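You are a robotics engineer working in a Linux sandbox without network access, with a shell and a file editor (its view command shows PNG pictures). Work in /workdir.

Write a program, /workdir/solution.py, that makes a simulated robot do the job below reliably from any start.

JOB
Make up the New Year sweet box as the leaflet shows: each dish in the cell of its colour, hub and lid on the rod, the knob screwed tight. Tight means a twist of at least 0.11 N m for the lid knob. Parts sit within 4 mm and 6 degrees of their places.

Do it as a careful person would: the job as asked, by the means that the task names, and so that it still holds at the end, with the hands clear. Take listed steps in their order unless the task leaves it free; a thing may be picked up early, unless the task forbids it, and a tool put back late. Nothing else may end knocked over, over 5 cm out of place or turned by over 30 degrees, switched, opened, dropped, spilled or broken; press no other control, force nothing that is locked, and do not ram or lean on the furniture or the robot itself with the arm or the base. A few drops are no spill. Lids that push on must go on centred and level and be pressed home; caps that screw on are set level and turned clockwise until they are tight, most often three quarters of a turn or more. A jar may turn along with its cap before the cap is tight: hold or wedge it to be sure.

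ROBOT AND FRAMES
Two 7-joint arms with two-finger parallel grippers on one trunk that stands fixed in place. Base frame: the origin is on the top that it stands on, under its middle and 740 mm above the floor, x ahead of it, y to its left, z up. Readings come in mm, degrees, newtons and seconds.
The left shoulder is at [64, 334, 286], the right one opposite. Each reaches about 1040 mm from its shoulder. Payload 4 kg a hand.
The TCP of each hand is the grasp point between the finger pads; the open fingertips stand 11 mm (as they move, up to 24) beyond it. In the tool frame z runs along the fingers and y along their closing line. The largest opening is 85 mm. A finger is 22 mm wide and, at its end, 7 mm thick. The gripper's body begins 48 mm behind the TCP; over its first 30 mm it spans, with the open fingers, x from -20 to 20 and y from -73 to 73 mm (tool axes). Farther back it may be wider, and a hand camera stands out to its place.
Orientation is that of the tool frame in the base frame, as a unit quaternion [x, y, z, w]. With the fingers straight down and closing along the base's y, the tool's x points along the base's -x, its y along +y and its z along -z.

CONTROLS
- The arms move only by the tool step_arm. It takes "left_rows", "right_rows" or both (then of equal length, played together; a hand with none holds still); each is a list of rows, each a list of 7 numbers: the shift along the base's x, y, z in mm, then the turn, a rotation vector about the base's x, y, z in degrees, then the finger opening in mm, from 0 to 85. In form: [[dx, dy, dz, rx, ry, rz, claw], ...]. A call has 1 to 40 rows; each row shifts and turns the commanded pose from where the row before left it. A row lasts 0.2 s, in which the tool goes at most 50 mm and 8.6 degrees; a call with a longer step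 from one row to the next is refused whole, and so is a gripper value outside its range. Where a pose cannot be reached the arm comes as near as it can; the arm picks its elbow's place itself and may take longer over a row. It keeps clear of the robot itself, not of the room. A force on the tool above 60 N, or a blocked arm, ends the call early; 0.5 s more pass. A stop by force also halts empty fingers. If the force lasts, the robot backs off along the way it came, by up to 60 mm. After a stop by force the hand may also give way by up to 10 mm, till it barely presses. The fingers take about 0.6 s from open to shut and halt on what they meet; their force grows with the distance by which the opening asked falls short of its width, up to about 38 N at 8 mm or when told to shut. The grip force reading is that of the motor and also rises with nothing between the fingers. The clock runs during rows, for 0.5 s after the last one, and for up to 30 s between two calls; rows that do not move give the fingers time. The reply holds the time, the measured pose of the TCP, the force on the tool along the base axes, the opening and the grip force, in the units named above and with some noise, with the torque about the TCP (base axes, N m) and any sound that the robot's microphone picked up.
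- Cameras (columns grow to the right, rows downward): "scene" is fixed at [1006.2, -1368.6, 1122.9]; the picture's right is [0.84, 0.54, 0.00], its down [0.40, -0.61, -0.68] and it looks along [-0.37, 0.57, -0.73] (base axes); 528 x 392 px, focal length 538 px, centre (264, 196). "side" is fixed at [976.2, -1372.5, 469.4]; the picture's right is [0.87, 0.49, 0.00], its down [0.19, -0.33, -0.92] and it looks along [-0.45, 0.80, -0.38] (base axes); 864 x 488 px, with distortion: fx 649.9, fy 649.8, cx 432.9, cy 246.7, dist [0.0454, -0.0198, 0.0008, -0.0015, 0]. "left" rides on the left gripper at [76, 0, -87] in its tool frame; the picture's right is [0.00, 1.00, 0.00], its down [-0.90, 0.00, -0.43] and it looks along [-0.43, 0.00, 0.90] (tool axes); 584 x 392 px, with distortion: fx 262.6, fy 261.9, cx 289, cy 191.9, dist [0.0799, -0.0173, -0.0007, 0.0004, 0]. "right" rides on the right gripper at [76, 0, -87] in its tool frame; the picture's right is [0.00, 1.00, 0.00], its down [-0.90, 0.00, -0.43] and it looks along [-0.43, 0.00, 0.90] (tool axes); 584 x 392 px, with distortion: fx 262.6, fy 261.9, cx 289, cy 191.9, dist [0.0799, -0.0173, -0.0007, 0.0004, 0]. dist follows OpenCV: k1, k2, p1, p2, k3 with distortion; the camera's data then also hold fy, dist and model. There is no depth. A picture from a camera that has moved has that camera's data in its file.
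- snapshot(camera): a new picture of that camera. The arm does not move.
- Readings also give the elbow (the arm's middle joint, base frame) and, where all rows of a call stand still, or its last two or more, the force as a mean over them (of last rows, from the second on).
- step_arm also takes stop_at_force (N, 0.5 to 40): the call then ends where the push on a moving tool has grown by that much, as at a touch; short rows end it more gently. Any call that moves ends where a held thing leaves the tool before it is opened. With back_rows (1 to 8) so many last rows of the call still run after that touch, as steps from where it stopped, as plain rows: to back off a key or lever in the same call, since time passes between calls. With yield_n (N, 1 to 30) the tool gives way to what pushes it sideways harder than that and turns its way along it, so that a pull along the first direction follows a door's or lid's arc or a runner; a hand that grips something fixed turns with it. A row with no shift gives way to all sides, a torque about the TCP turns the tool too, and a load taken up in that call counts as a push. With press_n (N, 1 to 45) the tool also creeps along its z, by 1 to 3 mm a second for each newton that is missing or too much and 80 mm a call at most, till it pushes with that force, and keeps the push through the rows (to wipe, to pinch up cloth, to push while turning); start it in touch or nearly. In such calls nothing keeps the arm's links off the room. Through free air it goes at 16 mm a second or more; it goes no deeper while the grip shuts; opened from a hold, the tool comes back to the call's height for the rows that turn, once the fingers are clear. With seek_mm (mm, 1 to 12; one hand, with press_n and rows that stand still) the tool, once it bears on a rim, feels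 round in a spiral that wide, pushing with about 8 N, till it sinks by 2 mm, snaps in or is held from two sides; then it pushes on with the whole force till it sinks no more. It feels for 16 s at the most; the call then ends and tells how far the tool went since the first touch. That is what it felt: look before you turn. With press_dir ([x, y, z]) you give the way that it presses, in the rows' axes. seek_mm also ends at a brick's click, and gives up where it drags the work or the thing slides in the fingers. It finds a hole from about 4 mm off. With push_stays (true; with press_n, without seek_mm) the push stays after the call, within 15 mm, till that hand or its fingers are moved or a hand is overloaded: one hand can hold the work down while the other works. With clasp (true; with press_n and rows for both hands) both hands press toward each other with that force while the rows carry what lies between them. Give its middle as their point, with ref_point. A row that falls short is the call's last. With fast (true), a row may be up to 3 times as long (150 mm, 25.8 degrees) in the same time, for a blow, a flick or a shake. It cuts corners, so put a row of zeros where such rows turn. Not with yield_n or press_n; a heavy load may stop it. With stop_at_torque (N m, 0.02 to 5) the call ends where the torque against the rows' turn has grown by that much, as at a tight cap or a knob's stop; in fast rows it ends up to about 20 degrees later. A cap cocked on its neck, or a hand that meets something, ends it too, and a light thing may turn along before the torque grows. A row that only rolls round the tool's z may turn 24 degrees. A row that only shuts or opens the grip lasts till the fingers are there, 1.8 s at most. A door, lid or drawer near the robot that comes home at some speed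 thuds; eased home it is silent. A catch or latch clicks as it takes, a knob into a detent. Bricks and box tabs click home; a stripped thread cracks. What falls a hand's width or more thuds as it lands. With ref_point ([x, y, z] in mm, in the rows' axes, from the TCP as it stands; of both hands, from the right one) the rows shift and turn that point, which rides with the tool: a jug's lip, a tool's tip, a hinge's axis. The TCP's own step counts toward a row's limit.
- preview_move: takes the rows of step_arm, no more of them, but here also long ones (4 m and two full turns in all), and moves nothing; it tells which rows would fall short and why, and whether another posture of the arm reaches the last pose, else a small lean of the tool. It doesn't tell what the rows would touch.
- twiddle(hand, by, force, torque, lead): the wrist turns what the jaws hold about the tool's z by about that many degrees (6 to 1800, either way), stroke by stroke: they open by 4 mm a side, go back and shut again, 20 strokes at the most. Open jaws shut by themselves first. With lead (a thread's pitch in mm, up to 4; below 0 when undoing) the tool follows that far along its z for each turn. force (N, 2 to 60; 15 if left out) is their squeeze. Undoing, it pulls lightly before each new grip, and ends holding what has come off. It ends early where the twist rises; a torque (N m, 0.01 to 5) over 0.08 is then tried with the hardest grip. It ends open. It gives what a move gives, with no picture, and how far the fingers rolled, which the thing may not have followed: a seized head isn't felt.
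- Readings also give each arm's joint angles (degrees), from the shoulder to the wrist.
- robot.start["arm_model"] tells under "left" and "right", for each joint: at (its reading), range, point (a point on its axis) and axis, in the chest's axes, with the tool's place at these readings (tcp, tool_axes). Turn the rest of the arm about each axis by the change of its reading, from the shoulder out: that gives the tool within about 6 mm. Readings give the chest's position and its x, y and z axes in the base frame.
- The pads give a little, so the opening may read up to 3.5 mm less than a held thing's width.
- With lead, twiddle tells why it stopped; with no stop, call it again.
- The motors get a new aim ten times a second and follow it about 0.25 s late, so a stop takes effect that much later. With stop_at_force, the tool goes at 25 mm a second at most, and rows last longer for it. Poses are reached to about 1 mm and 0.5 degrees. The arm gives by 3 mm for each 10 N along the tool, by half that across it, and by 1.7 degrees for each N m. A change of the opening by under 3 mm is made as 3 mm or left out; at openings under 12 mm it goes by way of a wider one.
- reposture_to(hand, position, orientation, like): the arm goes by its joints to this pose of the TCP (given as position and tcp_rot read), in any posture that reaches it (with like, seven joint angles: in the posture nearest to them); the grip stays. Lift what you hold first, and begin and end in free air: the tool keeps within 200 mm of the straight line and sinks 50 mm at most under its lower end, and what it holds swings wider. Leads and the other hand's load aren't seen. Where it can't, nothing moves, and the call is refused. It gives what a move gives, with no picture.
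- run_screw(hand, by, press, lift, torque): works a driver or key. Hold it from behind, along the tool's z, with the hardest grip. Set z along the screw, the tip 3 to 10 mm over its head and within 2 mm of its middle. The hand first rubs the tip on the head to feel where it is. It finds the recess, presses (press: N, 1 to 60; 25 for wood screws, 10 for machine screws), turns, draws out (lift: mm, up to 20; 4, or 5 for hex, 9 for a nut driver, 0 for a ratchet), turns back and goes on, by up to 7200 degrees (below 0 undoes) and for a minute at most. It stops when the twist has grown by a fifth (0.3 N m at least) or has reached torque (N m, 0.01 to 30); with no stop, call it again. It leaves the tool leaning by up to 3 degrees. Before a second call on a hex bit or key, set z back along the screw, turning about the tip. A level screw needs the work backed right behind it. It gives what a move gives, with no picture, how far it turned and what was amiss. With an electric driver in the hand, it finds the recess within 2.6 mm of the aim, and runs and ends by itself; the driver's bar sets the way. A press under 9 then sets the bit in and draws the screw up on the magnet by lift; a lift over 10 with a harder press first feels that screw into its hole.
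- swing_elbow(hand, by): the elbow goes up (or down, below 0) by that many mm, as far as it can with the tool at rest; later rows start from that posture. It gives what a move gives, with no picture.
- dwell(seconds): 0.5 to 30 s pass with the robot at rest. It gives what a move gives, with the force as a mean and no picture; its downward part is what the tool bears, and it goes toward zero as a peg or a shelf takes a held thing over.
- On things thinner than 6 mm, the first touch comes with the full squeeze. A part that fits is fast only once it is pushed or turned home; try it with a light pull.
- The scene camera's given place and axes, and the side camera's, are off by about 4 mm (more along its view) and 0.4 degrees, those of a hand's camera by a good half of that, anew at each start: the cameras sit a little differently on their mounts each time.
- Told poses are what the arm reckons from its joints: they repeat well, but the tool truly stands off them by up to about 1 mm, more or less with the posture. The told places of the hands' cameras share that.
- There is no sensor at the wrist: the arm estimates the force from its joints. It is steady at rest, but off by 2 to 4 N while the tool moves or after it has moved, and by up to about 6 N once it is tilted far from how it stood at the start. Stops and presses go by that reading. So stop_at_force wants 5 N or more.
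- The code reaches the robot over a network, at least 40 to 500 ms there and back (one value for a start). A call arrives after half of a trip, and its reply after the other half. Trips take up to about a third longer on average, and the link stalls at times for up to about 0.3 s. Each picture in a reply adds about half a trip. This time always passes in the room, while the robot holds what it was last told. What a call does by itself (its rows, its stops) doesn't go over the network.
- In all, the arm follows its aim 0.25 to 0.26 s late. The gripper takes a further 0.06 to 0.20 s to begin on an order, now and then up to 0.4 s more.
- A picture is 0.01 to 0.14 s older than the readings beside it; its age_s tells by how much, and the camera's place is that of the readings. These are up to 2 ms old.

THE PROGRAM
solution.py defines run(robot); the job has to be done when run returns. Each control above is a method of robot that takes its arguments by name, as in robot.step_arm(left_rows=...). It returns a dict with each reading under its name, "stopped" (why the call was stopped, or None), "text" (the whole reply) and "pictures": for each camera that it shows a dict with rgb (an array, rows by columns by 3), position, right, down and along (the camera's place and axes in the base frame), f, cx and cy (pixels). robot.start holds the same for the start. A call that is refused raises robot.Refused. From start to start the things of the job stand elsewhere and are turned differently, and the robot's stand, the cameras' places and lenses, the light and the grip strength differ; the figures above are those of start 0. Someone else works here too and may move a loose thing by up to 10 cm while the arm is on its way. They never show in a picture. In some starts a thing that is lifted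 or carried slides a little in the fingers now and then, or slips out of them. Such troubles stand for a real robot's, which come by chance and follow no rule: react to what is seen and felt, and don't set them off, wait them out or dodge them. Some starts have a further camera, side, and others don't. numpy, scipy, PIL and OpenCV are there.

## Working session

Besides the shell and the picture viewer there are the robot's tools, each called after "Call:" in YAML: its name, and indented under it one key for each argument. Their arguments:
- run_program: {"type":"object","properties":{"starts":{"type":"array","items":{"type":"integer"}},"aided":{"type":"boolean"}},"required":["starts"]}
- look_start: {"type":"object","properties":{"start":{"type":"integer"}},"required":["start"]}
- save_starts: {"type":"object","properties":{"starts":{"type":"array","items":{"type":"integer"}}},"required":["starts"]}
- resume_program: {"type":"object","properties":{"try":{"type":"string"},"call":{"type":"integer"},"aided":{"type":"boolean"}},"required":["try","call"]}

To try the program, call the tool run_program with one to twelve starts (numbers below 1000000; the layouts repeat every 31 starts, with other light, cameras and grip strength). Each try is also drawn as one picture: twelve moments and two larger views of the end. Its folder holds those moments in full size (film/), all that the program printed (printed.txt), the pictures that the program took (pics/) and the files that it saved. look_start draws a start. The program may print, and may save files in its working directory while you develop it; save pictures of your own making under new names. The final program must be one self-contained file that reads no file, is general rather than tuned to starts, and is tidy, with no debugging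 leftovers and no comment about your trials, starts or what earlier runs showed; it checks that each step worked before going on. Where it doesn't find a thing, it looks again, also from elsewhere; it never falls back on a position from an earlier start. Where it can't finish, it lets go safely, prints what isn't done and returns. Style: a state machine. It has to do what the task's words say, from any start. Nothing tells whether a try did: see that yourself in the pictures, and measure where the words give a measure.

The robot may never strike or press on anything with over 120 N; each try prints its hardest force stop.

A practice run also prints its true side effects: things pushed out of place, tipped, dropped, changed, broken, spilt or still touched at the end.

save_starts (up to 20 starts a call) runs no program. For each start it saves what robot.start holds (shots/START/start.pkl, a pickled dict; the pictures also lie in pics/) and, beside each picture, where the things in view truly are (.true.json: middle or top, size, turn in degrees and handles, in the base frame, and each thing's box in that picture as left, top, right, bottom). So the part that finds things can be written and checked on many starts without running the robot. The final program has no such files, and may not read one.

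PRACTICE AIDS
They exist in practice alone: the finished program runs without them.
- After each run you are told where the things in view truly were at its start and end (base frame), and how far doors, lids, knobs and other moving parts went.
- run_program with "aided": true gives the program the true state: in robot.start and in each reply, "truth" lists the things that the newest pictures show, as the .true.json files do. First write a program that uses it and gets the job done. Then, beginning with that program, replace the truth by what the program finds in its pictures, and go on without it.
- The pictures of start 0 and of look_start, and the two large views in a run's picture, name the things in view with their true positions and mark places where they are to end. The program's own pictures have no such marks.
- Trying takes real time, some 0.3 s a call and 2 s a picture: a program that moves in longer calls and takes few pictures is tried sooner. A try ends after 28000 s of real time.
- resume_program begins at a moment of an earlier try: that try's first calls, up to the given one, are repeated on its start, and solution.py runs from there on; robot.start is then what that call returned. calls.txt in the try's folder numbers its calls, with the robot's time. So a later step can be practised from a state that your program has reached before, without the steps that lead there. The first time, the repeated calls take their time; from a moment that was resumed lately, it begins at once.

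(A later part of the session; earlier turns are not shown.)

```bash
cd /workdir; ls runs/013_start2; grep -n ">>" runs/013_start2/verbose.txt; grep -n ">>" runs/013_start5/verbose.txt
```

```text
calls.txt
film
film.png
log.pkl
pics
printed.txt
solution.py
verbose.txt
67:>> locate, hub: it is not where it was last seen
99:>> hub is in place
129:>> kumquat dish is in place
161:>> green raisin dish is in place
191:>> melon seed dish is in place
220:>> red date dish is in place
251:>> haw candy dish is in place
293:>> place, dried plum dish: it does not go in
332:>> dried plum dish is in place
359:>> lotus seed dish is in place
389:>> peanut dish is in place
430:>> check, lid: it does not sit in its place
438:>> pick, lid: it has moved
466:>> lid is in place
497:>> knob is in place
514:>> the box is made up and its knob is tight
515:>> END calls 365 pics 90 sim 745 real 1002 setbacks 4 tight True
104:>> hub is in place
132:>> kumquat dish is in place
161:>> green raisin dish is in place
192:>> melon seed dish is in place
222:>> red date dish is in place
250:>> haw candy dish is in place
278:>> dried plum dish is in place
330:>> place, lotus seed dish: it does not go in
380:>> lotus seed dish is in place
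410:>> peanut dish is in place
450:>> lid is in place
496:>> place, knob: it does not go in
537:>> knob is in place
554:>> the box is made up and its knob is tight
555:>> END calls 401 pics 93 sim 790 real 1086 setbacks 2 tight True
```

View /workdir/runs/013_start2/film.png

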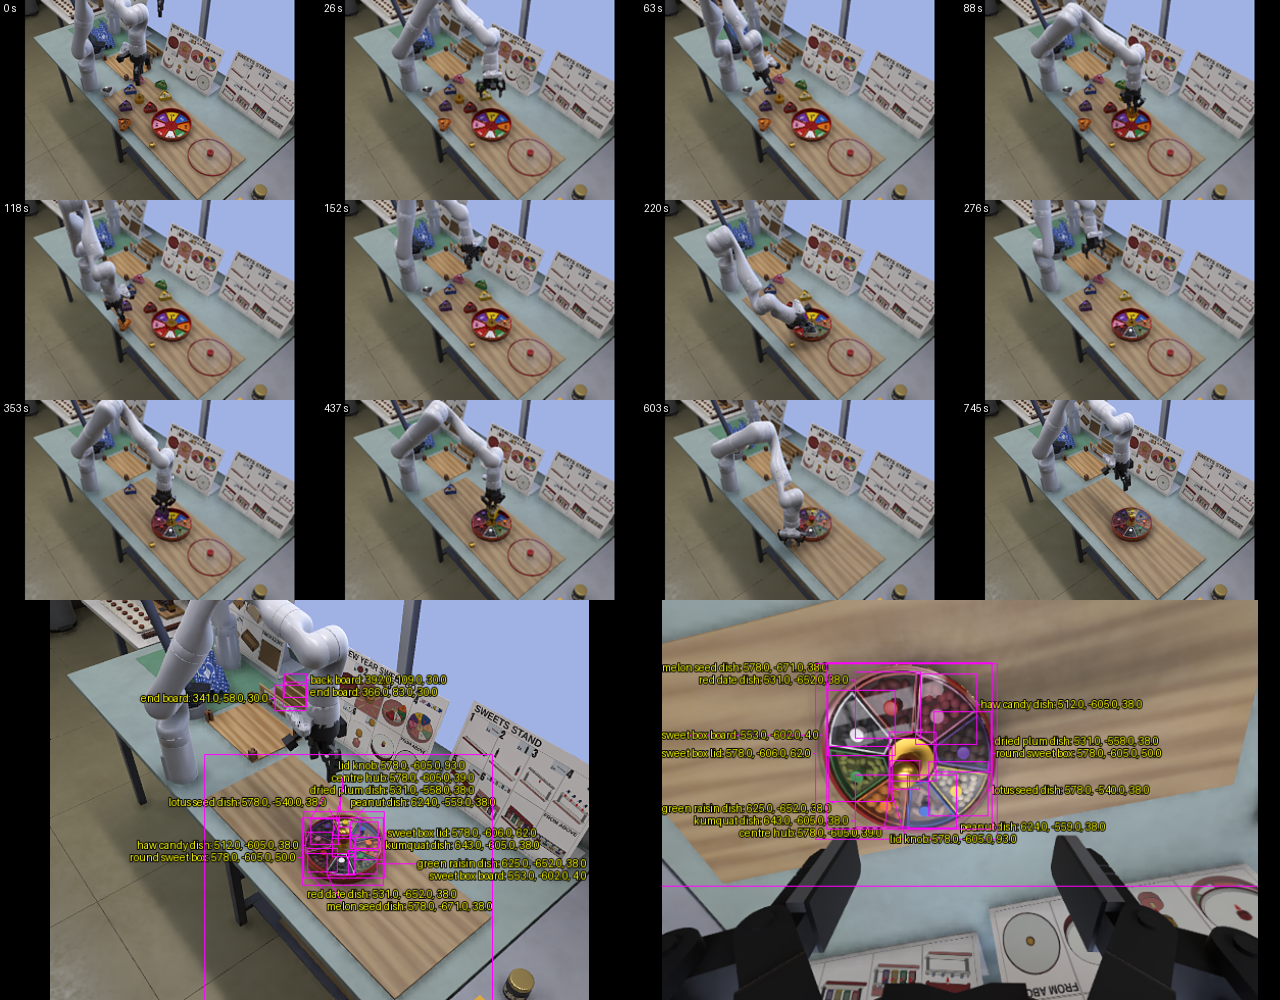

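```bash
cd /workdir; f=runs/013_start2/verbose.txt; sed -n '20,99p' $f | cut -c1-250
```

```text
      fit study_tray TRAY [20] (578.1 -603.5 9.8) yaw 0.0 tilt 0.1 q 0.89 n 390 m 0.86 moved 0.8/0.1 | true round  d [1.1 1.4 1.8] tilt 0
      mount [0.74 0.12 2.24] [-0.07  0.08  0.05] white [0.99 0.98 1.03] tray (576.9 -605.1 8.0) yaw 0.0 tilt 0.0
      cells [('kumq', 0, 23, 0.79), ('gree', 315, 127, 0.5), ('melo', 270, 55, 0.03), ('red ', 225, 2, 0.79), ('haw ', 180, 333, 0.36), ('drie', 135, 266, 0.6), ('lotu', 90, 51, 0.8), ('pean', 45, 223, 0.72)]
== search hub (call 20, 39s, real 39)
   #22 42s step[11] r [583.3, -551.8, 307.6] gap 85.3 F [0.7, 0.1, -0.3] q [-41, 34, -24, 64, 4, 77, 52] 
      sightings 6 green  (496.7 -292.8 6.9) yaw 133.1 tilt 9.2 m 0.66 dt 0.13 true green  d [ 0.8 -0.6  1.1] tilt 9 dyaw 0.1
                  red da (445.9 -496.8 4.6) yaw 42.5 tilt 0.8 m 0.72 dt 0.21 true red da d [-0.9 -0.1 -3.9] tilt 0 dyaw -0.5
                  lotus  (520.3 -390.6 7.7) yaw 44.6 tilt 0.6 m 0.81 dt 0.16 true lotus  d [-0.2  0.1 -0.8] tilt 0 dyaw 0.6
                  lid (776.0 -775.3 7.9) yaw -5.8 tilt 2.0 m 0.66 dt 0.07 true sweet  d [ 0.6  0.3 -0.1] tilt 0
                  knob (490.3 -745.1 6.0) yaw 0.1 tilt 0.4 m 0.77 dt 0.05 true lid kn d [-0.6 -1.1 -2. ] tilt 0
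   #25 47s step[12] r [420.2, -688.4, 307.9] gap 85.3 F [2.0, 1.3, 2.2] q [-63, 24, -18, 78, -3, 72, 58] 
      sightings 13 hub (377.4 -426.8 7.2) yaw -0.0 tilt 0.6 m 0.72 dt 0.04 true centre d [-0.6  0.5 -1.3] tilt 0
                  kumqua (324.2 -627.2 4.5) yaw 88.7 tilt 9.2 m 0.67 dt 0.10 true kumqua d [-0.7 -0.3 -1.4] tilt 10 dyaw 0.7
                  green  (496.7 -292.8 6.9) yaw 133.1 tilt 9.2 m 0.66 dt 0.13 true green  d [ 0.8 -0.6  1.1] tilt 9 dyaw 0.1
                  red da (445.9 -496.8 4.6) yaw 42.5 tilt 0.8 m 0.72 dt 0.21 true red da d [-0.9 -0.1 -3.9] tilt 0 dyaw -0.5
                  dried  (306.6 -496.3 3.7) yaw 36.7 tilt 2.0 m 0.65 dt 0.15 true dried  d [-0.8  1.6 -4.8] tilt 0 dyaw -1.3
                  lotus  (520.3 -390.6 7.7) yaw 44.6 tilt 0.6 m 0.81 dt 0.16 true lotus  d [-0.2  0.1 -0.8] tilt 0 dyaw 0.6
                  lid (776.0 -775.3 7.9) yaw -5.8 tilt 2.0 m 0.66 dt 0.07 true sweet  d [ 0.6  0.3 -0.1] tilt 0
                  knob (490.3 -745.1 6.0) yaw 0.1 tilt 0.4 m 0.77 dt 0.05 true lid kn d [-0.6 -1.1 -2. ] tilt 0
   #28 52s step[14] r [210.0, -482.1, 307.8] gap 85.3 F [0.9, 0.6, 1.4] q [-79, -16, -11, 120, -15, 74, 88] 
      sightings 21 hub (378.3 -427.0 4.3) yaw 0.4 tilt 1.0 m 0.74 dt 0.04 true centre d [ 0.5  0.3 -4.2] tilt 0
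                  kumqua (324.6 -626.5 5.2) yaw 87.9 tilt 9.8 m 0.77 dt 0.03 true kumqua d [-0.2 -0.2 -0.7] tilt 10 dyaw -0.1
                  green  (496.7 -292.8 6.9) yaw 133.1 tilt 9.2 m 0.66 dt 0.13 true green  d [ 0.8 -0.6  1.1] tilt 9 dyaw 0.1
                  melon  (175.1 -380.0 2.9) yaw -4.3 tilt 7.2 m 0.76 dt 0.05 true melon  d [-0.1  0.7 -1.9] tilt 9 dyaw -0.3
                  red da (445.9 -496.8 4.6) yaw 42.5 tilt 0.8 m 0.72 dt 0.21 true red da d [-0.9 -0.1 -3.9] tilt 0 dyaw -0.5
                  haw ca (308.5 -499.5 5.9) yaw 37.4 tilt 3.4 m 0.73 dt 0.31 true dried  d [ 1.2 -0.7 -2.6] tilt 0 dyaw -0.6
                  lotus  (520.3 -390.6 7.7) yaw 44.6 tilt 0.6 m 0.81 dt 0.16 true lotus  d [-0.2  0.1 -0.8] tilt 0 dyaw 0.6
                  peanut (307.8 -358.0 8.4) yaw 38.7 tilt 0.8 m 0.73 dt 0.34 true peanut d [-0.6 -0.2 -0.1] tilt 0 dyaw -0.3
                  lid (776.0 -775.3 7.9) yaw -5.8 tilt 2.0 m 0.66 dt 0.07 true sweet  d [ 0.6  0.3 -0.1] tilt 0
                  knob (490.3 -745.1 6.0) yaw 0.1 tilt 0.4 m 0.77 dt 0.05 true lid kn d [-0.6 -1.1 -2. ] tilt 0
   #31 58s step[13] r [385.2, -355.6, 307.5] gap 85.3 F [0.2, -0.1, 2.5] q [-53, 1, -38, 107, -11, 68, 72] 
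      sightings 32 hub (378.1 -428.3 3.6) yaw 0.2 tilt 1.5 m 0.75 dt 0.03 true centre d [-0.6 -1.1 -4.9] tilt 0
                  kumqua (324.6 -626.5 5.2) yaw 87.9 tilt 9.8 m 0.77 dt 0.03 true kumqua d [-0.2 -0.2 -0.7] tilt 10 dyaw -0.1
                  green  (495.8 -291.5 5.2) yaw 133.0 tilt 10.0 m 0.66 dt 0.17 true green  d [ 0.5  0.4 -0.7] tilt 9 dyaw 0.0
                  melon  (175.1 -380.0 2.9) yaw -4.3 tilt 7.2 m 0.76 dt 0.05 true melon  d [-0.1  0.7 -1.9] tilt 9 dyaw -0.3
                  red da (445.9 -496.8 4.6) yaw 42.5 tilt 0.8 m 0.72 dt 0.21 true red da d [-0.9 -0.1 -3.9] tilt 0 dyaw -0.5
                  haw ca (349.6 -253.1 6.2) yaw 141.2 tilt 1.0 m 0.80 dt 0.13 true haw ca d [-0.4  0.1 -2.3] tilt 0 dyaw 0.2
                  dried  (308.5 -499.5 5.9) yaw 37.4 tilt 3.4 m 0.73 dt 0.34 true dried  d [ 1.2 -0.7 -2.6] tilt 0 dyaw -0.6
                  lotus  (520.9 -390.7 6.9) yaw 44.5 tilt 0.6 m 0.83 dt 0.20 true lotus  d [ 0.4 -0.1 -1.6] tilt 0 dyaw 0.5
                  peanut (307.8 -358.0 8.4) yaw 38.7 tilt 0.8 m 0.73 dt 0.34 true peanut d [-0.6 -0.2 -0.1] tilt 0 dyaw -0.3
                  lid (776.0 -775.3 7.9) yaw -5.8 tilt 2.0 m 0.66 dt 0.07 true sweet  d [ 0.6  0.3 -0.1] tilt 0
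                  knob (490.3 -745.1 6.0) yaw 0.1 tilt 0.4 m 0.77 dt 0.05 true lid kn d [-0.6 -1.1 -2. ] tilt 0
        unused [('KNOB', [291.0, -510.0, 6.0], 0.51, [-0.009999999776482582, -0.46000000834465027])]
== locate hub (call 32, 58s, real 60)
   #34 62s step[12] r [329.4, -458.6, 150.1] gap 85.3 F [1.6, 2.7, 1.5] q [-64, 13, -31, 130, -8, 34, 73] 
      sightings 2 
        unused [('HUB', [377.0, -427.0, 7.0], 0.75, [0.09000000357627869, 0.18000000715255737]), ('HUB', [377.0, -427.0, 7.0], 0.75, [0.09000000357627869, 0.18000000715255737])]
>> locate, hub: it is not where it was last seen
== recover hub (call 35, 62s, real 64)
== search hub (call 35, 62s, real 64)
   #37 67s step[12] r [221.0, -503.5, 307.5] gap 85.3 F [-0.4, 0.7, 1.4] q [-83, -8, -17, 114, -14, 77, 111] 
      sightings 1 hub (378.6 -427.1 5.2) yaw 0.5 tilt 1.4 m 0.77 dt 0.04 true centre d [ 0.6  0.5 -3.3] tilt 0
== locate hub (call 38, 67s, real 67)
   #40 71s step[13] r [372.2, -482.4, 151.0] gap 85.3 F [0.3, 0.4, 1.4] q [-60, 25, -33, 114, 3, 50, 110] 
      sightings 2 hub (378.3 -427.0 6.5) yaw 0.1 tilt 1.6 m 0.74 dt 0.36 true centre d [-0.4  0.  -2. ] tilt 0
== pick hub (call 41, 71s, real 71)
   #43 74s step[9] r [375.1, -427.0, 110.7] gap 85.3 F [0.3, 0.4, 2.5] q [-40, 23, -28, 125, 18, 34, 89] 
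      fit pick HUB [44] (377.6 -426.8 7.3) yaw 0.1 tilt 0.5 q 0.67 n 111 m 0.60 moved 1.0/2.0 | true centre d [-0.2  0.1 -1.2] tilt 0
      fit pick HUB [41, 44] (377.7 -426.6 7.2) yaw 0.3 tilt 1.1 q 0.73 n 181 m 0.68 moved 1.0/1.9 | true centre d [-0.3 -0.1 -1.3] tilt 0
   #45 77s step[5] r [377.6, -428.5, 84.2] gap 44.5 F [0.7, 1.1, 1.5] q [-38, 28, -26, 125, 20, 32, 88] 
   #46 78s step[3] r [377.5, -427.5, 83.5] gap 44.5 F [0.5, 0.6, 1.6] q [-38, 28, -26, 125, 20, 32, 88] 
   #47 80s step[6] r [377.7, -427.5, 61.7] gap 43.9 F [0.6, 0.8, 0.8] q [-35, 31, -22, 126, 23, 27, 85] 
   #48 81s step[2] r [377.8, -427.6, 62.0] gap 43.9 F [0.5, 0.7, 0.9] q [-35, 31, -22, 126, 23, 27, 85] 
   #49 83s step[5] r [377.8, -427.6, 62.0] gap 22.1 F [0.6, 0.7, 1.2] q [-35, 31, -22, 126, 23, 27, 85] 
== place hub (call 49, 83s, real 82)
   #51 88s step[20] r [577.2, -604.5, 159.0] gap 22.1 F [-0.5, 1.4, -0.1] q [-37, 46, -20, 67, 16, 69, 88] 
      fit measure_hold HUB [52] (576.7 -605.4 103.9) yaw -19.9 tilt 0.4 q 0.82 n 71 m 0.70 moved 0.5/0.1 | true centre d [-0.2 -0.2 -1.6] tilt 2
      fit measure_hold HUB [52] (576.7 -605.3 103.8) yaw -19.9 tilt 0.3 q 0.82 n 72 m 0.71 moved 0.6/0.3 | true centre d [-0.2 -0.2 -1.7] tilt 2
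      fit follow_tray TRAY [52] (577.1 -605.2 8.0) yaw 0.0 tilt 0.0 q 0.92 n 314 m 0.88 moved 0.3/0.0 | true round  d [ 0.2 -0.2  0. ] tilt 0
   #53 90s step[3] r [577.4, -604.8, 150.2] gap 22.1 F [-0.6, 1.0, 0.7] q [-37, 47, -20, 68, 16, 68, 88] 
   #54 98s step[33] r [577.6, -604.7, 68.7] gap 22.1 F [0.0, 1.3, 3.9] q [-37, 52, -18, 72, 17, 58, 86] 
      fit measure_hold HUB [55] (577.0 -605.0 13.7) yaw -19.9 tilt 0.4 q 0.66 n 68 m 0.56 moved 0.1/0.1 | true centre d [ 0.2 -0.1 -0.8] tilt 1
      fit measure_hold HUB [55] (577.0 -604.9 13.5) yaw -19.8 tilt 0.6 q 0.66 n 69 m 0.56 moved 0.2/0.4 | true centre d [ 0.1 -0.2 -1. ] tilt 1
   #56 100s step[5] r [577.6, -604.7, 68.7] gap 34.7 F [0.2, 1.3, 3.4] q [-37, 52, -18, 72, 17, 58, 86] 
   #57 102s step[6] r [577.5, -604.5, 98.1] gap 34.7 F [-0.5, 0.4, -1.3] q [-37, 50, -19, 71, 17, 62, 87] 
   #58 104s step[7] r [577.6, -604.8, 133.1] gap 85.3 F [-0.4, 1.4, -1.5] q [-37, 48, -19, 69, 16, 66, 88] 
== check hub (call 58, 104s, real 110)
      fit follow_tray TRAY [59] (577.0 -605.0 8.2) yaw 0.0 tilt 0.0 q 0.90 n 394 m 0.87 moved 0.3/0.0 | true round  d [ 0.  -0.   0.2] tilt 0
      fit sits_well HUB [59] (577.3 -604.7 13.9) yaw 0.0 tilt 0.4 q 0.71 n 111 m 0.64 moved 0.5/0.4 | true centre d [ 0.4  0.3 -0.6] tilt 0
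>> hub is in place
```

```bash
cd /workdir; f=runs/013_start2/verbose.txt; sed -n '252,332p;400,466p' $f | cut -c1-250
```

```text
== locate dried plum dish (call 168, 312s, real 351)
   #170 316s step[14] r [253.9, -513.8, 169.8] gap 85.3 F [1.5, 0.6, 0.6] q [-55, 4, 3, 134, -18, 40, 86] 
      sightings 3 dried  (306.5 -498.6 7.8) yaw 37.7 tilt 1.6 m 0.79 dt 0.27 true dried  d [ 0.1 -0.5 -0.7] tilt 0 dyaw -0.3
                  peanut (307.9 -358.0 7.9) yaw 38.9 tilt 0.6 m 0.81 dt 0.16 true peanut d [-0.6 -0.3 -0.6] tilt 0 dyaw -0.1
== pick dried plum dish (call 171, 316s, real 355)
   #173 320s step[11] r [306.5, -495.9, 113.1] gap 85.3 F [-0.1, 0.4, -0.3] q [-21, 17, 14, 130, -5, 32, 32] 
      fit pick DISH [174] (306.3 -497.7 8.1) yaw 37.7 tilt 0.6 q 0.84 n 148 m 0.78 moved 1.0/1.3 | true dried  d [-0.1 -0.  -0.4] tilt 0 dyaw -0.3
      fit pick DISH [171, 174] (306.3 -497.7 8.1) yaw 37.7 tilt 0.8 q 0.82 n 250 m 0.78 moved 1.0/1.4 | true dried  d [-0.  -0.1 -0.3] tilt 0 dyaw -0.3
   #175 323s step[5] r [307.7, -497.2, 85.1] gap 38.1 F [0.3, 1.0, 1.1] q [-24, 22, 12, 131, -8, 27, 35] 
   #176 325s step[6] r [306.4, -497.6, 64.0] gap 38.1 F [-1.5, 0.1, 1.9] q [-26, 26, 10, 132, -10, 23, 38] 
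   #177 326s step[2] r [306.6, -497.7, 64.3] gap 38.1 F [-1.5, 0.0, 1.9] q [-26, 26, 10, 132, -10, 23, 38] 
   #178 328s step[5] r [306.6, -497.7, 64.3] gap 15.6 F [-1.3, 0.1, 1.9] q [-26, 26, 10, 132, -10, 23, 38] 
== place dried plum dish (call 178, 328s, real 367)
   #180 334s step[25] r [529.9, -558.8, 156.6] gap 15.6 F [-0.5, -0.3, 0.1] q [-33, 37, -12, 83, 8, 60, 109] 
      fit measure_hold DISH [181] (529.7 -558.1 100.1) yaw 134.9 tilt 0.1 q 0.77 n 94 m 0.68 moved 0.7/0.2 | true dried  d [ 0.2  0.4 -0.4] tilt 1 dyaw -0.1
      fit measure_hold DISH [181] (529.5 -557.7 100.2) yaw 134.8 tilt 0.7 q 0.80 n 96 m 0.71 moved 1.1/1.0 | true dried  d [ 0.2  0.5 -0.3] tilt 1 dyaw -0.2
      fit follow_tray TRAY [181] (577.1 -605.2 8.1) yaw 0.0 tilt 0.0 q 0.87 n 182 m 0.81 moved 0.2/0.0 | true round  d [ 0.2 -0.2  0.1] tilt 0
   #182 337s step[8] r [530.0, -558.3, 102.7] gap 15.6 F [0.2, 0.4, 1.7] q [-32, 41, -10, 87, 8, 53, 109] 
   #183 340s step[14] r [530.3, -558.4, 70.3] gap 15.6 F [-0.5, 0.3, 1.9] q [-32, 44, -10, 88, 9, 48, 109] 
      fit measure_hold DISH [184] (530.7 -557.4 14.8) yaw 134.9 tilt 0.2 q 0.66 n 95 m 0.58 moved 1.2/0.1 | true dried  d [0.2 1.1 0.3] tilt 0 dyaw -0.1
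      fit measure_hold DISH [184] (529.7 -554.5 17.6) yaw 135.0 tilt 0.4 q 0.73 n 92 m 0.64 moved 5.0/0.4 | true dried  d [-0.8  3.9  3.1] tilt 0 dyaw 0.0
   #185 344s step[9] r [530.4, -558.1, 106.0] gap 15.6 F [0.0, 1.2, -2.0] q [-32, 41, -10, 87, 9, 53, 109] 
      fit measure_hold DISH [186] (531.3 -555.9 52.4) yaw 134.3 tilt 0.1 q 0.63 n 97 m 0.54 moved 2.4/0.7 | true dried  d [0.9 1.5 2.9] tilt 0 dyaw -0.7
      fit measure_hold DISH [186] (530.1 -557.7 49.0) yaw 134.9 tilt 0.2 q 0.83 n 94 m 0.73 moved 5.5/0.4 | true dried  d [-0.3 -0.3 -0.5] tilt 0 dyaw -0.1
      fit follow_tray TRAY [186] (577.2 -605.2 7.8) yaw 0.0 tilt 0.0 q 0.88 n 162 m 0.82 moved 0.2/0.0 | true round  d [ 0.2 -0.2 -0.2] tilt 0
   #187 346s step[3] r [530.2, -558.2, 102.6] gap 15.6 F [-0.6, -0.4, 1.1] q [-32, 41, -10, 87, 9, 53, 109] 
   #188 349s step[14] r [530.2, -558.5, 70.2] gap 15.6 F [0.6, 0.6, 1.7] q [-32, 44, -10, 88, 9, 48, 108] 
      fit measure_hold DISH [189] (530.0 -558.4 13.8) yaw 134.8 tilt 0.3 q 0.65 n 93 m 0.57 moved 0.6/0.2 | true dried  d [-0.4 -0.  -0.7] tilt 0 dyaw -0.2
      fit measure_hold DISH [189] (529.7 -554.9 17.7) yaw 135.1 tilt 0.4 q 0.74 n 92 m 0.65 moved 5.5/0.5 | true dried  d [-0.8  3.4  3.2] tilt 0 dyaw 0.1
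   #190 353s step[9] r [530.3, -558.0, 106.3] gap 15.6 F [0.3, 0.1, -1.4] q [-32, 41, -10, 87, 9, 53, 109] 
      fit measure_hold DISH [191] (529.1 -554.4 53.0) yaw 135.0 tilt 0.3 q 0.61 n 90 m 0.54 moved 1.1/0.2 | true dried  d [-1.4  2.9  2.5] tilt 0 dyaw -0.0
      fit measure_hold DISH [191] (531.3 -560.4 50.5) yaw 134.7 tilt 5.3 q 0.68 n 87 m 0.60 moved 6.9/5.4 | true dried  d [-0.1 -1.   0. ] tilt 0 dyaw -0.3
      fit follow_tray TRAY [191] (577.1 -605.1 8.0) yaw -0.0 tilt 0.0 q 0.87 n 164 m 0.81 moved 0.1/0.0 | true round  d [ 0.2 -0.1  0. ] tilt 0
   #192 355s step[5] r [530.8, -560.4, 101.2] gap 15.6 F [-0.7, 1.5, 0.2] q [-35, 44, -12, 81, 7, 59, 113] 
   #193 356s step[3] r [530.6, -560.3, 101.4] gap 15.6 F [-0.8, 1.4, 0.1] q [-35, 44, -12, 81, 7, 59, 113] 
   #194 358s step[3] r [531.9, -560.3, 102.1] gap 15.6 F [-0.6, 0.9, 0.4] q [-35, 44, -12, 81, 7, 59, 113] 
   #195 359s step[3] r [531.9, -560.4, 102.0] gap 15.6 F [-0.8, 0.1, 0.1] q [-35, 44, -12, 81, 6, 59, 112] 
   #196 363s step[14] r [531.8, -560.3, 71.8] gap 15.6 F [-1.3, 1.9, 6.2] q [-35, 47, -12, 83, 7, 55, 112] 
      fit measure_hold DISH [197] (531.3 -558.3 17.4) yaw 134.9 tilt 0.4 q 0.75 n 87 m 0.65 moved 1.5/0.1 | true dried  d [0.7 0.2 1.9] tilt 3 dyaw -0.1
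      fit measure_hold DISH [197] (531.0 -557.8 15.1) yaw 134.7 tilt 1.2 q 0.74 n 89 m 0.65 moved 1.1/1.5 | true dried  d [ 0.6  0.1 -0.4] tilt 3 dyaw -0.3
   #198 366s step[9] r [531.5, -560.0, 106.1] gap 15.6 F [-0.5, 0.3, -1.4] q [-35, 44, -13, 81, 7, 60, 112] 
>> place, dried plum dish: it does not go in
== recover dried plum dish (call 198, 366s, real 429)
== stage dried plum dish (call 198, 366s, real 429)
   #200 370s step[14] r [423.0, -492.7, 126.4] gap 15.6 F [-0.2, -0.1, -1.5] q [-37, 29, -15, 106, 6, 50, 115] 
      fit measure_hold DISH [201] (421.8 -490.9 72.1) yaw 140.3 tilt 0.2 q 0.58 n 87 m 0.51 moved 0.3/0.4 | true dried  d [ 0.5 -0.4  1.6] tilt 3 dyaw 0.3
      fit measure_hold DISH [201] (420.1 -490.5 69.5) yaw 139.9 tilt 3.6 q 0.85 n 91 m 0.75 moved 3.1/3.6 | true dried  d [ 0.1 -0.5 -1.1] tilt 3 dyaw -0.1
   #202 372s step[3] r [421.7, -492.3, 129.3] gap 15.6 F [0.0, 0.3, -0.3] q [-38, 27, -15, 110, 5, 46, 116] 
   #203 375s step[12] r [422.4, -492.6, 72.0] gap 15.6 F [0.0, 0.7, 2.0] q [-37, 34, -14, 113, 8, 35, 114] 
   #204 376s step[4] r [423.3, -492.8, 64.7] gap 15.6 F [-0.5, 0.6, 4.1] q [-36, 34, -14, 113, 8, 34, 114] 
   #205 378s step[5] r [422.8, -492.5, 63.4] gap 29.2 F [0.0, -0.3, 2.6] q [-36, 34, -14, 113, 8, 34, 114] 
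   #206 380s step[6] r [422.8, -493.0, 93.9] gap 29.2 F [0.6, 0.2, -0.8] q [-37, 31, -15, 112, 7, 39, 115] 
   #207 383s step[7] r [422.0, -492.2, 128.8] gap 85.3 F [-0.9, 1.0, 0.9] q [-38, 27, -16, 110, 6, 45, 115] 
== locate dried plum dish (call 207, 383s, real 448)
   #209 385s step[8] r [433.4, -546.5, 171.8] gap 85.3 F [-0.8, 0.9, 1.6] q [-49, 32, -20, 92, 2, 65, 132] 
      sightings 3 dried  (422.5 -491.2 8.0) yaw 140.2 tilt 1.1 m 0.83 dt 0.25 true dried  d [-0.5  0.5 -0.6] tilt 0 dyaw 0.2
                  lotus  (520.3 -390.0 8.1) yaw 44.5 tilt 0.1 m 0.79 dt 0.18 true lotus  d [-0.3  0.5 -0.4] tilt 0 dyaw 0.5
== pick dried plum dish (call 210, 385s, real 451)
   #212 389s step[9] r [424.6, -490.5, 113.2] gap 85.3 F [-0.4, 1.6, 0.8] q [-33, 29, -14, 111, 11, 43, 108] 
      fit pick DISH [213] (422.9 -491.1 7.8) yaw 140.1 tilt 0.4 q 0.83 n 146 m 0.77 moved 0.4/0.7 | true dried  d [-0.4  0.6 -0.7] tilt 0 dyaw 0.1
      fit pick DISH [210, 213] (422.8 -491.1 7.8) yaw 140.1 tilt 0.5 q 0.87 n 248 m 0.83 moved 0.4/0.7 | true dried  d [-0.4  0.6 -0.7] tilt 0 dyaw 0.1
   #214 391s step[5] r [423.3, -491.0, 85.4] gap 37.1 F [-0.6, 0.8, 1.8] q [-33, 31, -13, 113, 12, 37, 107] 
   #215 393s step[6] r [423.1, -490.3, 62.9] gap 37.1 F [0.0, 1.3, 1.2] q [-32, 34, -12, 114, 13, 33, 106] 
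   #216 394s step[2] r [423.4, -490.5, 63.4] gap 37.1 F [0.0, 1.2, 1.2] q [-32, 34, -12, 114, 13, 33, 106] 
   #217 397s step[5] r [423.4, -490.5, 63.3] gap 15.6 F [0.2, 1.3, 1.3] q [-32, 34, -12, 114, 13, 33, 106] 
== place dried plum dish (call 217, 397s, real 463)
   #219 400s step[14] r [529.6, -557.7, 155.0] gap 15.6 F [-1.1, 0.4, -0.1] q [-33, 37, -12, 84, 8, 60, 109] 
      fit measure_hold DISH [220] (529.8 -558.2 99.1) yaw 135.2 tilt 0.1 q 0.83 n 91 m 0.73 moved 0.5/0.4 | true dried  d [ 0.3  0.2 -0.4] tilt 0 dyaw 0.2
      fit measure_hold DISH [220] (529.8 -558.1 99.1) yaw 135.2 tilt 0.4 q 0.83 n 91 m 0.73 moved 0.5/0.6 | true dried  d [ 0.3  0.2 -0.4] tilt 0 dyaw 0.2
      fit follow_tray TRAY [220] (577.1 -605.1 7.9) yaw -0.0 tilt 0.0 q 0.87 n 176 m 0.81 moved 0.2/0.0 | true round  d [ 0.1 -0.1 -0.1] tilt 0
   #221 403s step[8] r [529.9, -557.4, 101.9] gap 15.6 F [0.0, 1.1, 1.3] q [-33, 41, -11, 87, 10, 52, 108] 
   #222 407s step[14] r [530.3, -557.4, 69.2] gap 15.6 F [-0.6, -1.0, 2.5] q [-32, 44, -11, 89, 10, 48, 107] 
      fit measure_hold DISH [223] (530.3 -557.2 14.6) yaw 135.0 tilt 0.1 q 0.68 n 91 m 0.60 moved 1.4/0.3 | true dried  d [-0.1  0.2  0.1] tilt 0 dyaw -0.0
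      fit measure_hold DISH [223] (530.5 -557.6 14.5) yaw 135.0 tilt 0.8 q 0.69 n 90 m 0.61 moved 1.2/0.8 | true dried  d [-0.1  0.1 -0. ] tilt 0 dyaw 0.0
   #224 410s step[5] r [530.3, -557.0, 68.6] gap 28.9 F [0.8, 0.2, 1.8] q [-32, 44, -11, 89, 10, 48, 107] 
   #225 412s step[6] r [530.2, -557.5, 99.2] gap 29.2 F [-0.3, -0.1, -0.1] q [-33, 42, -11, 87, 10, 52, 108] 
   #226 414s step[7] r [530.0, -557.5, 134.0] gap 85.3 F [-1.1, 0.8, -1.6] q [-33, 39, -12, 85, 9, 57, 108] 
== check dried plum dish (call 226, 414s, real 484)
      fit follow_tray TRAY [227] (577.0 -605.1 7.8) yaw -0.1 tilt 0.0 q 0.84 n 211 m 0.80 moved 0.2/0.1 | true round  d [ 0.  -0.1 -0.2] tilt 0
      fit sits_well DISH [227] (529.6 -557.8 13.4) yaw 135.1 tilt 0.9 q 0.86 n 138 m 0.79 moved 0.5/0.9 | true dried  d [-0.5 -0.2 -1.1] tilt 0 dyaw 0.1
>> dried plum dish is in place
      fit sits_well DISH [273] (577.8 -538.2 14.5) yaw 90.4 tilt 0.7 q 0.88 n 129 m 0.80 moved 2.0/1.0 | true lotus  d [ 0.6  1.1 -0. ] tilt 0 dyaw 0.4
      fit sits_well DISH [273] (624.0 -557.3 13.8) yaw 45.0 tilt 0.2 q 0.87 n 144 m 0.80 moved 1.1/1.2 | true peanut d [ 0.3  1.1 -0.7] tilt 0 dyaw -0.0
== locate lid (call 273, 491s, real 581)
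   #275 497s step[19] r [681.3, -764.2, 210.0] gap 85.3 F [-0.4, -0.4, 0.6] q [-41, 54, -1, 44, -13, 63, 38] 
      sightings 2 lid (776.7 -776.2 8.3) yaw -6.1 tilt 0.4 m 0.76 dt 0.07 true sweet  d [ 0.8 -0.1  0.3] tilt 0
== pick lid (call 276, 497s, real 587)
   #278 501s step[11] r [772.7, -772.1, 109.2] gap 85.3 F [0.6, 0.6, 0.4] q [-27, 65, 14, 41, -12, 44, -1] 
      fit pick LID [279] (776.4 -776.6 8.0) yaw -6.1 tilt 0.1 q 0.91 n 136 m 0.84 moved 0.5/0.4 | true sweet  d [ 0.4 -0.6  0. ] tilt 0
      fit pick LID [276, 279] (776.6 -776.4 8.1) yaw -6.2 tilt 0.2 q 0.83 n 337 m 0.80 moved 0.3/0.1 | true sweet  d [ 0.6 -0.3  0.1] tilt 0
   #280 504s step[5] r [772.4, -772.9, 80.6] gap 53.0 F [0.1, 0.5, 1.4] q [-27, 67, 13, 42, -12, 41, 0] 
   #281 506s step[6] r [772.4, -772.8, 58.5] gap 53.0 F [0.1, -0.5, 2.3] q [-27, 68, 13, 43, -12, 39, 0] 
   #282 507s step[2] r [772.4, -772.8, 59.0] gap 53.0 F [0.2, -0.5, 2.4] q [-27, 68, 13, 43, -12, 39, 0] 
   #283 509s step[5] r [772.1, -773.2, 58.9] gap 31.6 F [-0.6, -0.7, 2.1] q [-27, 69, 13, 43, -12, 40, 0] 
== place lid (call 283, 509s, real 599)
   #285 514s step[20] r [575.5, -599.7, 154.9] gap 31.6 F [-0.4, -0.4, -0.6] q [12, 40, 44, 98, -10, 30, -42] 
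      fit measure_hold LID [286] (577.7 -604.8 104.3) yaw -38.7 tilt 0.3 q 0.90 n 116 m 0.81 moved 0.2/0.3 | true sweet  d [0.6 0.2 0.3] tilt 0
      fit measure_hold LID [286] (577.7 -604.8 104.3) yaw -38.7 tilt 0.3 q 0.90 n 116 m 0.82 moved 0.2/0.4 | true sweet  d [0.5 0.2 0.3] tilt 0
      fit follow_tray TRAY [286] (577.0 -605.3 8.1) yaw 0.2 tilt 0.0 q 0.80 n 143 m 0.73 moved 0.7/1.0 | true round  d [ 0.  -0.3  0.1] tilt 0
   #287 517s step[6] r [575.1, -600.1, 124.1] gap 31.6 F [-2.1, 0.2, -0.8] q [11, 43, 42, 99, -11, 27, -42] 
   #288 520s step[13] r [575.0, -600.0, 92.8] gap 31.6 F [-1.3, 1.2, 3.5] q [10, 46, 40, 100, -12, 22, -42] 
      fit measure_hold LID [289] (576.7 -605.0 42.1) yaw -39.0 tilt 0.2 q 0.70 n 116 m 0.64 moved 0.2/0.2 | true sweet  d [-0.3 -0.   0.1] tilt 0
      fit measure_hold LID [289] (576.5 -605.1 42.1) yaw -39.1 tilt 0.2 q 0.72 n 116 m 0.65 moved 0.2/0.5 | true sweet  d [-0.5 -0.2  0.1] tilt 0
   #290 523s step[5] r [574.9, -600.4, 91.8] gap 44.9 F [0.0, 0.0, 0.5] q [10, 46, 40, 100, -12, 22, -42] 
   #291 525s step[6] r [574.8, -599.6, 122.3] gap 44.9 F [-0.5, 0.5, -1.6] q [11, 44, 42, 99, -11, 26, -42] 
   #292 527s step[7] r [575.4, -600.4, 157.4] gap 84.7 F [-1.1, -0.7, -0.7] q [12, 40, 44, 97, -9, 31, -42] 
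== check lid (call 292, 527s, real 631)
      fit follow_tray TRAY [293] (573.7 -604.8 7.8) yaw -0.1 tilt 0.0 q 0.63 n 86 m 0.54 moved 3.3/0.3 | true round  d [-3.3  0.2 -0.2] tilt 0
      fit sits_well LID [293] (577.7 -605.9 42.0) yaw -0.1 tilt 0.1 q 0.75 n 139 m 0.68 moved 4.1/0.1 | true sweet  d [-0.3  0.   0. ] tilt 0
   #295 533s step[24] r [570.5, -606.3, 182.6] gap 84.7 F [-0.9, -0.7, -0.3] q [-23, 48, 5, 57, 4, 82, 47] 
      fit sits_well LID [296] (577.7 -605.6 42.1) yaw -0.1 tilt 0.2 q 0.74 n 150 m 0.67 moved 4.0/0.2 | true sweet  d [-0.4  0.4  0.1] tilt 0
>> check, lid: it does not sit in its place
== recover lid (call 296, 533s, real 638)
== locate lid (call 296, 533s, real 638)
   #298 537s step[9] r [525.3, -626.8, 260.2] gap 84.7 F [0.9, 0.0, 1.0] q [-40, 31, -3, 75, -10, 68, 63] 
      sightings 3 lid (578.0 -605.1 27.6) yaw -0.1 tilt 1.0 m 0.62 dt 0.29 true sweet  d [  0.3   1.1 -14.4] tilt 0
== pick lid (call 299, 537s, real 641)
   #301 541s step[10] r [578.6, -604.7, 125.8] gap 84.7 F [-0.8, 0.2, 0.6] q [-28, 47, 0, 69, 1, 64, 58] 
      fit pick LID [302] (576.9 -605.4 26.0) yaw -0.1 tilt 1.7 q 0.36 n 179 m 0.34 moved 2.0/1.0 | true sweet  d [ -0.5   0.6 -16. ] tilt 0
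>> pick, lid: it has moved
== recover lid (call 302, 541s, real 645)
== locate lid (call 302, 541s, real 645)
   #304 544s step[10] r [526.0, -625.8, 245.3] gap 84.7 F [1.1, 2.1, 1.8] q [-40, 31, -2, 77, -10, 66, 64] 
      sightings 3 lid (577.9 -605.4 42.2) yaw 0.1 tilt 0.4 m 0.61 dt 0.14 true sweet  d [-0.   0.5  0.2] tilt 0
== pick lid (call 305, 544s, real 648)
   #307 548s step[10] r [578.0, -606.1, 140.9] gap 84.7 F [-0.7, -0.2, -0.1] q [-28, 46, 1, 68, -1, 66, 58] 
      fit pick LID [308] (577.9 -605.7 42.2) yaw 0.1 tilt 0.0 q 0.74 n 179 m 0.70 moved 0.3/0.3 | true sweet  d [-0.1  0.3  0.2] tilt 0
      fit pick LID [305, 308] (577.9 -605.6 42.2) yaw 1.0 tilt 0.0 q 0.69 n 359 m 0.67 moved 0.2/1.0 | true sweet  d [-0.1  0.4  0.2] tilt 0
   #309 550s step[5] r [577.8, -605.0, 112.1] gap 52.7 F [-1.0, -0.4, 1.3] q [-28, 48, 0, 70, 0, 62, 59] 
   #310 552s step[6] r [578.2, -605.8, 90.9] gap 52.7 F [-0.5, 0.4, 1.6] q [-28, 49, 0, 72, 0, 59, 60] 
   #311 554s step[2] r [578.2, -605.8, 91.2] gap 52.7 F [-0.5, 0.4, 1.6] q [-28, 49, 0, 72, 0, 59, 60] 
   #312 556s step[5] r [578.0, -605.6, 91.1] gap 31.3 F [-0.5, 0.8, 1.5] q [-28, 49, 0, 72, 0, 59, 60] 
== place lid (call 312, 556s, real 662)
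   #314 559s step[9] r [573.9, -604.8, 152.8] gap 31.3 F [1.1, 0.6, -0.3] q [-28, 44, 0, 69, 0, 66, 59] 
      fit measure_hold LID [315] (573.5 -604.7 103.8) yaw 0.0 tilt 0.1 q 0.87 n 118 m 0.79 moved 0.4/0.1 | true sweet  d [ 0.5  0.2 -0.2] tilt 0
      fit measure_hold LID [315] (573.5 -604.8 103.7) yaw -0.6 tilt 0.1 q 0.87 n 118 m 0.79 moved 0.3/0.6 | true sweet  d [ 0.5  0.2 -0.3] tilt 0
      fit follow_tray TRAY [315] (577.1 -605.4 8.0) yaw 1.4 tilt 0.0 q 0.81 n 105 m 0.71 moved 3.4/1.5 | true round  d [0.1 0.6 0. ] tilt 0
   #316 561s step[6] r [577.7, -605.6, 122.5] gap 31.3 F [-0.9, 0.0, 0.0] q [-28, 46, 0, 71, 0, 63, 59] 
   #317 565s step[13] r [577.5, -605.4, 91.1] gap 31.3 F [-1.1, -0.4, 1.8] q [-28, 49, 0, 72, 0, 59, 59] 
      fit measure_hold LID [318] (577.7 -605.6 42.3) yaw -0.0 tilt 0.1 q 0.73 n 118 m 0.66 moved 0.6/0.1 | true sweet  d [0.6 0.4 0.3] tilt 0
      fit measure_hold LID [318] (577.6 -605.6 42.3) yaw -0.1 tilt 0.2 q 0.72 n 118 m 0.65 moved 0.6/0.1 | true sweet  d [0.6 0.4 0.3] tilt 0
   #319 568s step[5] r [577.7, -605.4, 90.1] gap 44.5 F [-0.8, -0.2, 1.5] q [-28, 49, 0, 72, 0, 58, 59] 
   #320 570s step[6] r [577.6, -605.4, 120.2] gap 44.5 F [-0.2, 0.1, 0.5] q [-28, 47, 0, 71, 0, 62, 58] 
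   #321 572s step[7] r [577.6, -605.6, 155.5] gap 85.3 F [-0.2, 0.8, -0.7] q [-28, 45, 0, 68, 0, 67, 58] 
== check lid (call 321, 572s, real 685)
      fit follow_tray TRAY [322] (578.0 -604.7 7.9) yaw 1.6 tilt 0.0 q 0.68 n 77 m 0.59 moved 1.2/0.3 | true round  d [ 1.   1.3 -0.1] tilt 0
      fit sits_well LID [322] (577.7 -605.5 42.1) yaw 1.6 tilt 0.1 q 0.68 n 190 m 0.64 moved 0.9/0.1 | true sweet  d [0.7 0.5 0.1] tilt 0
>> lid is in place
```

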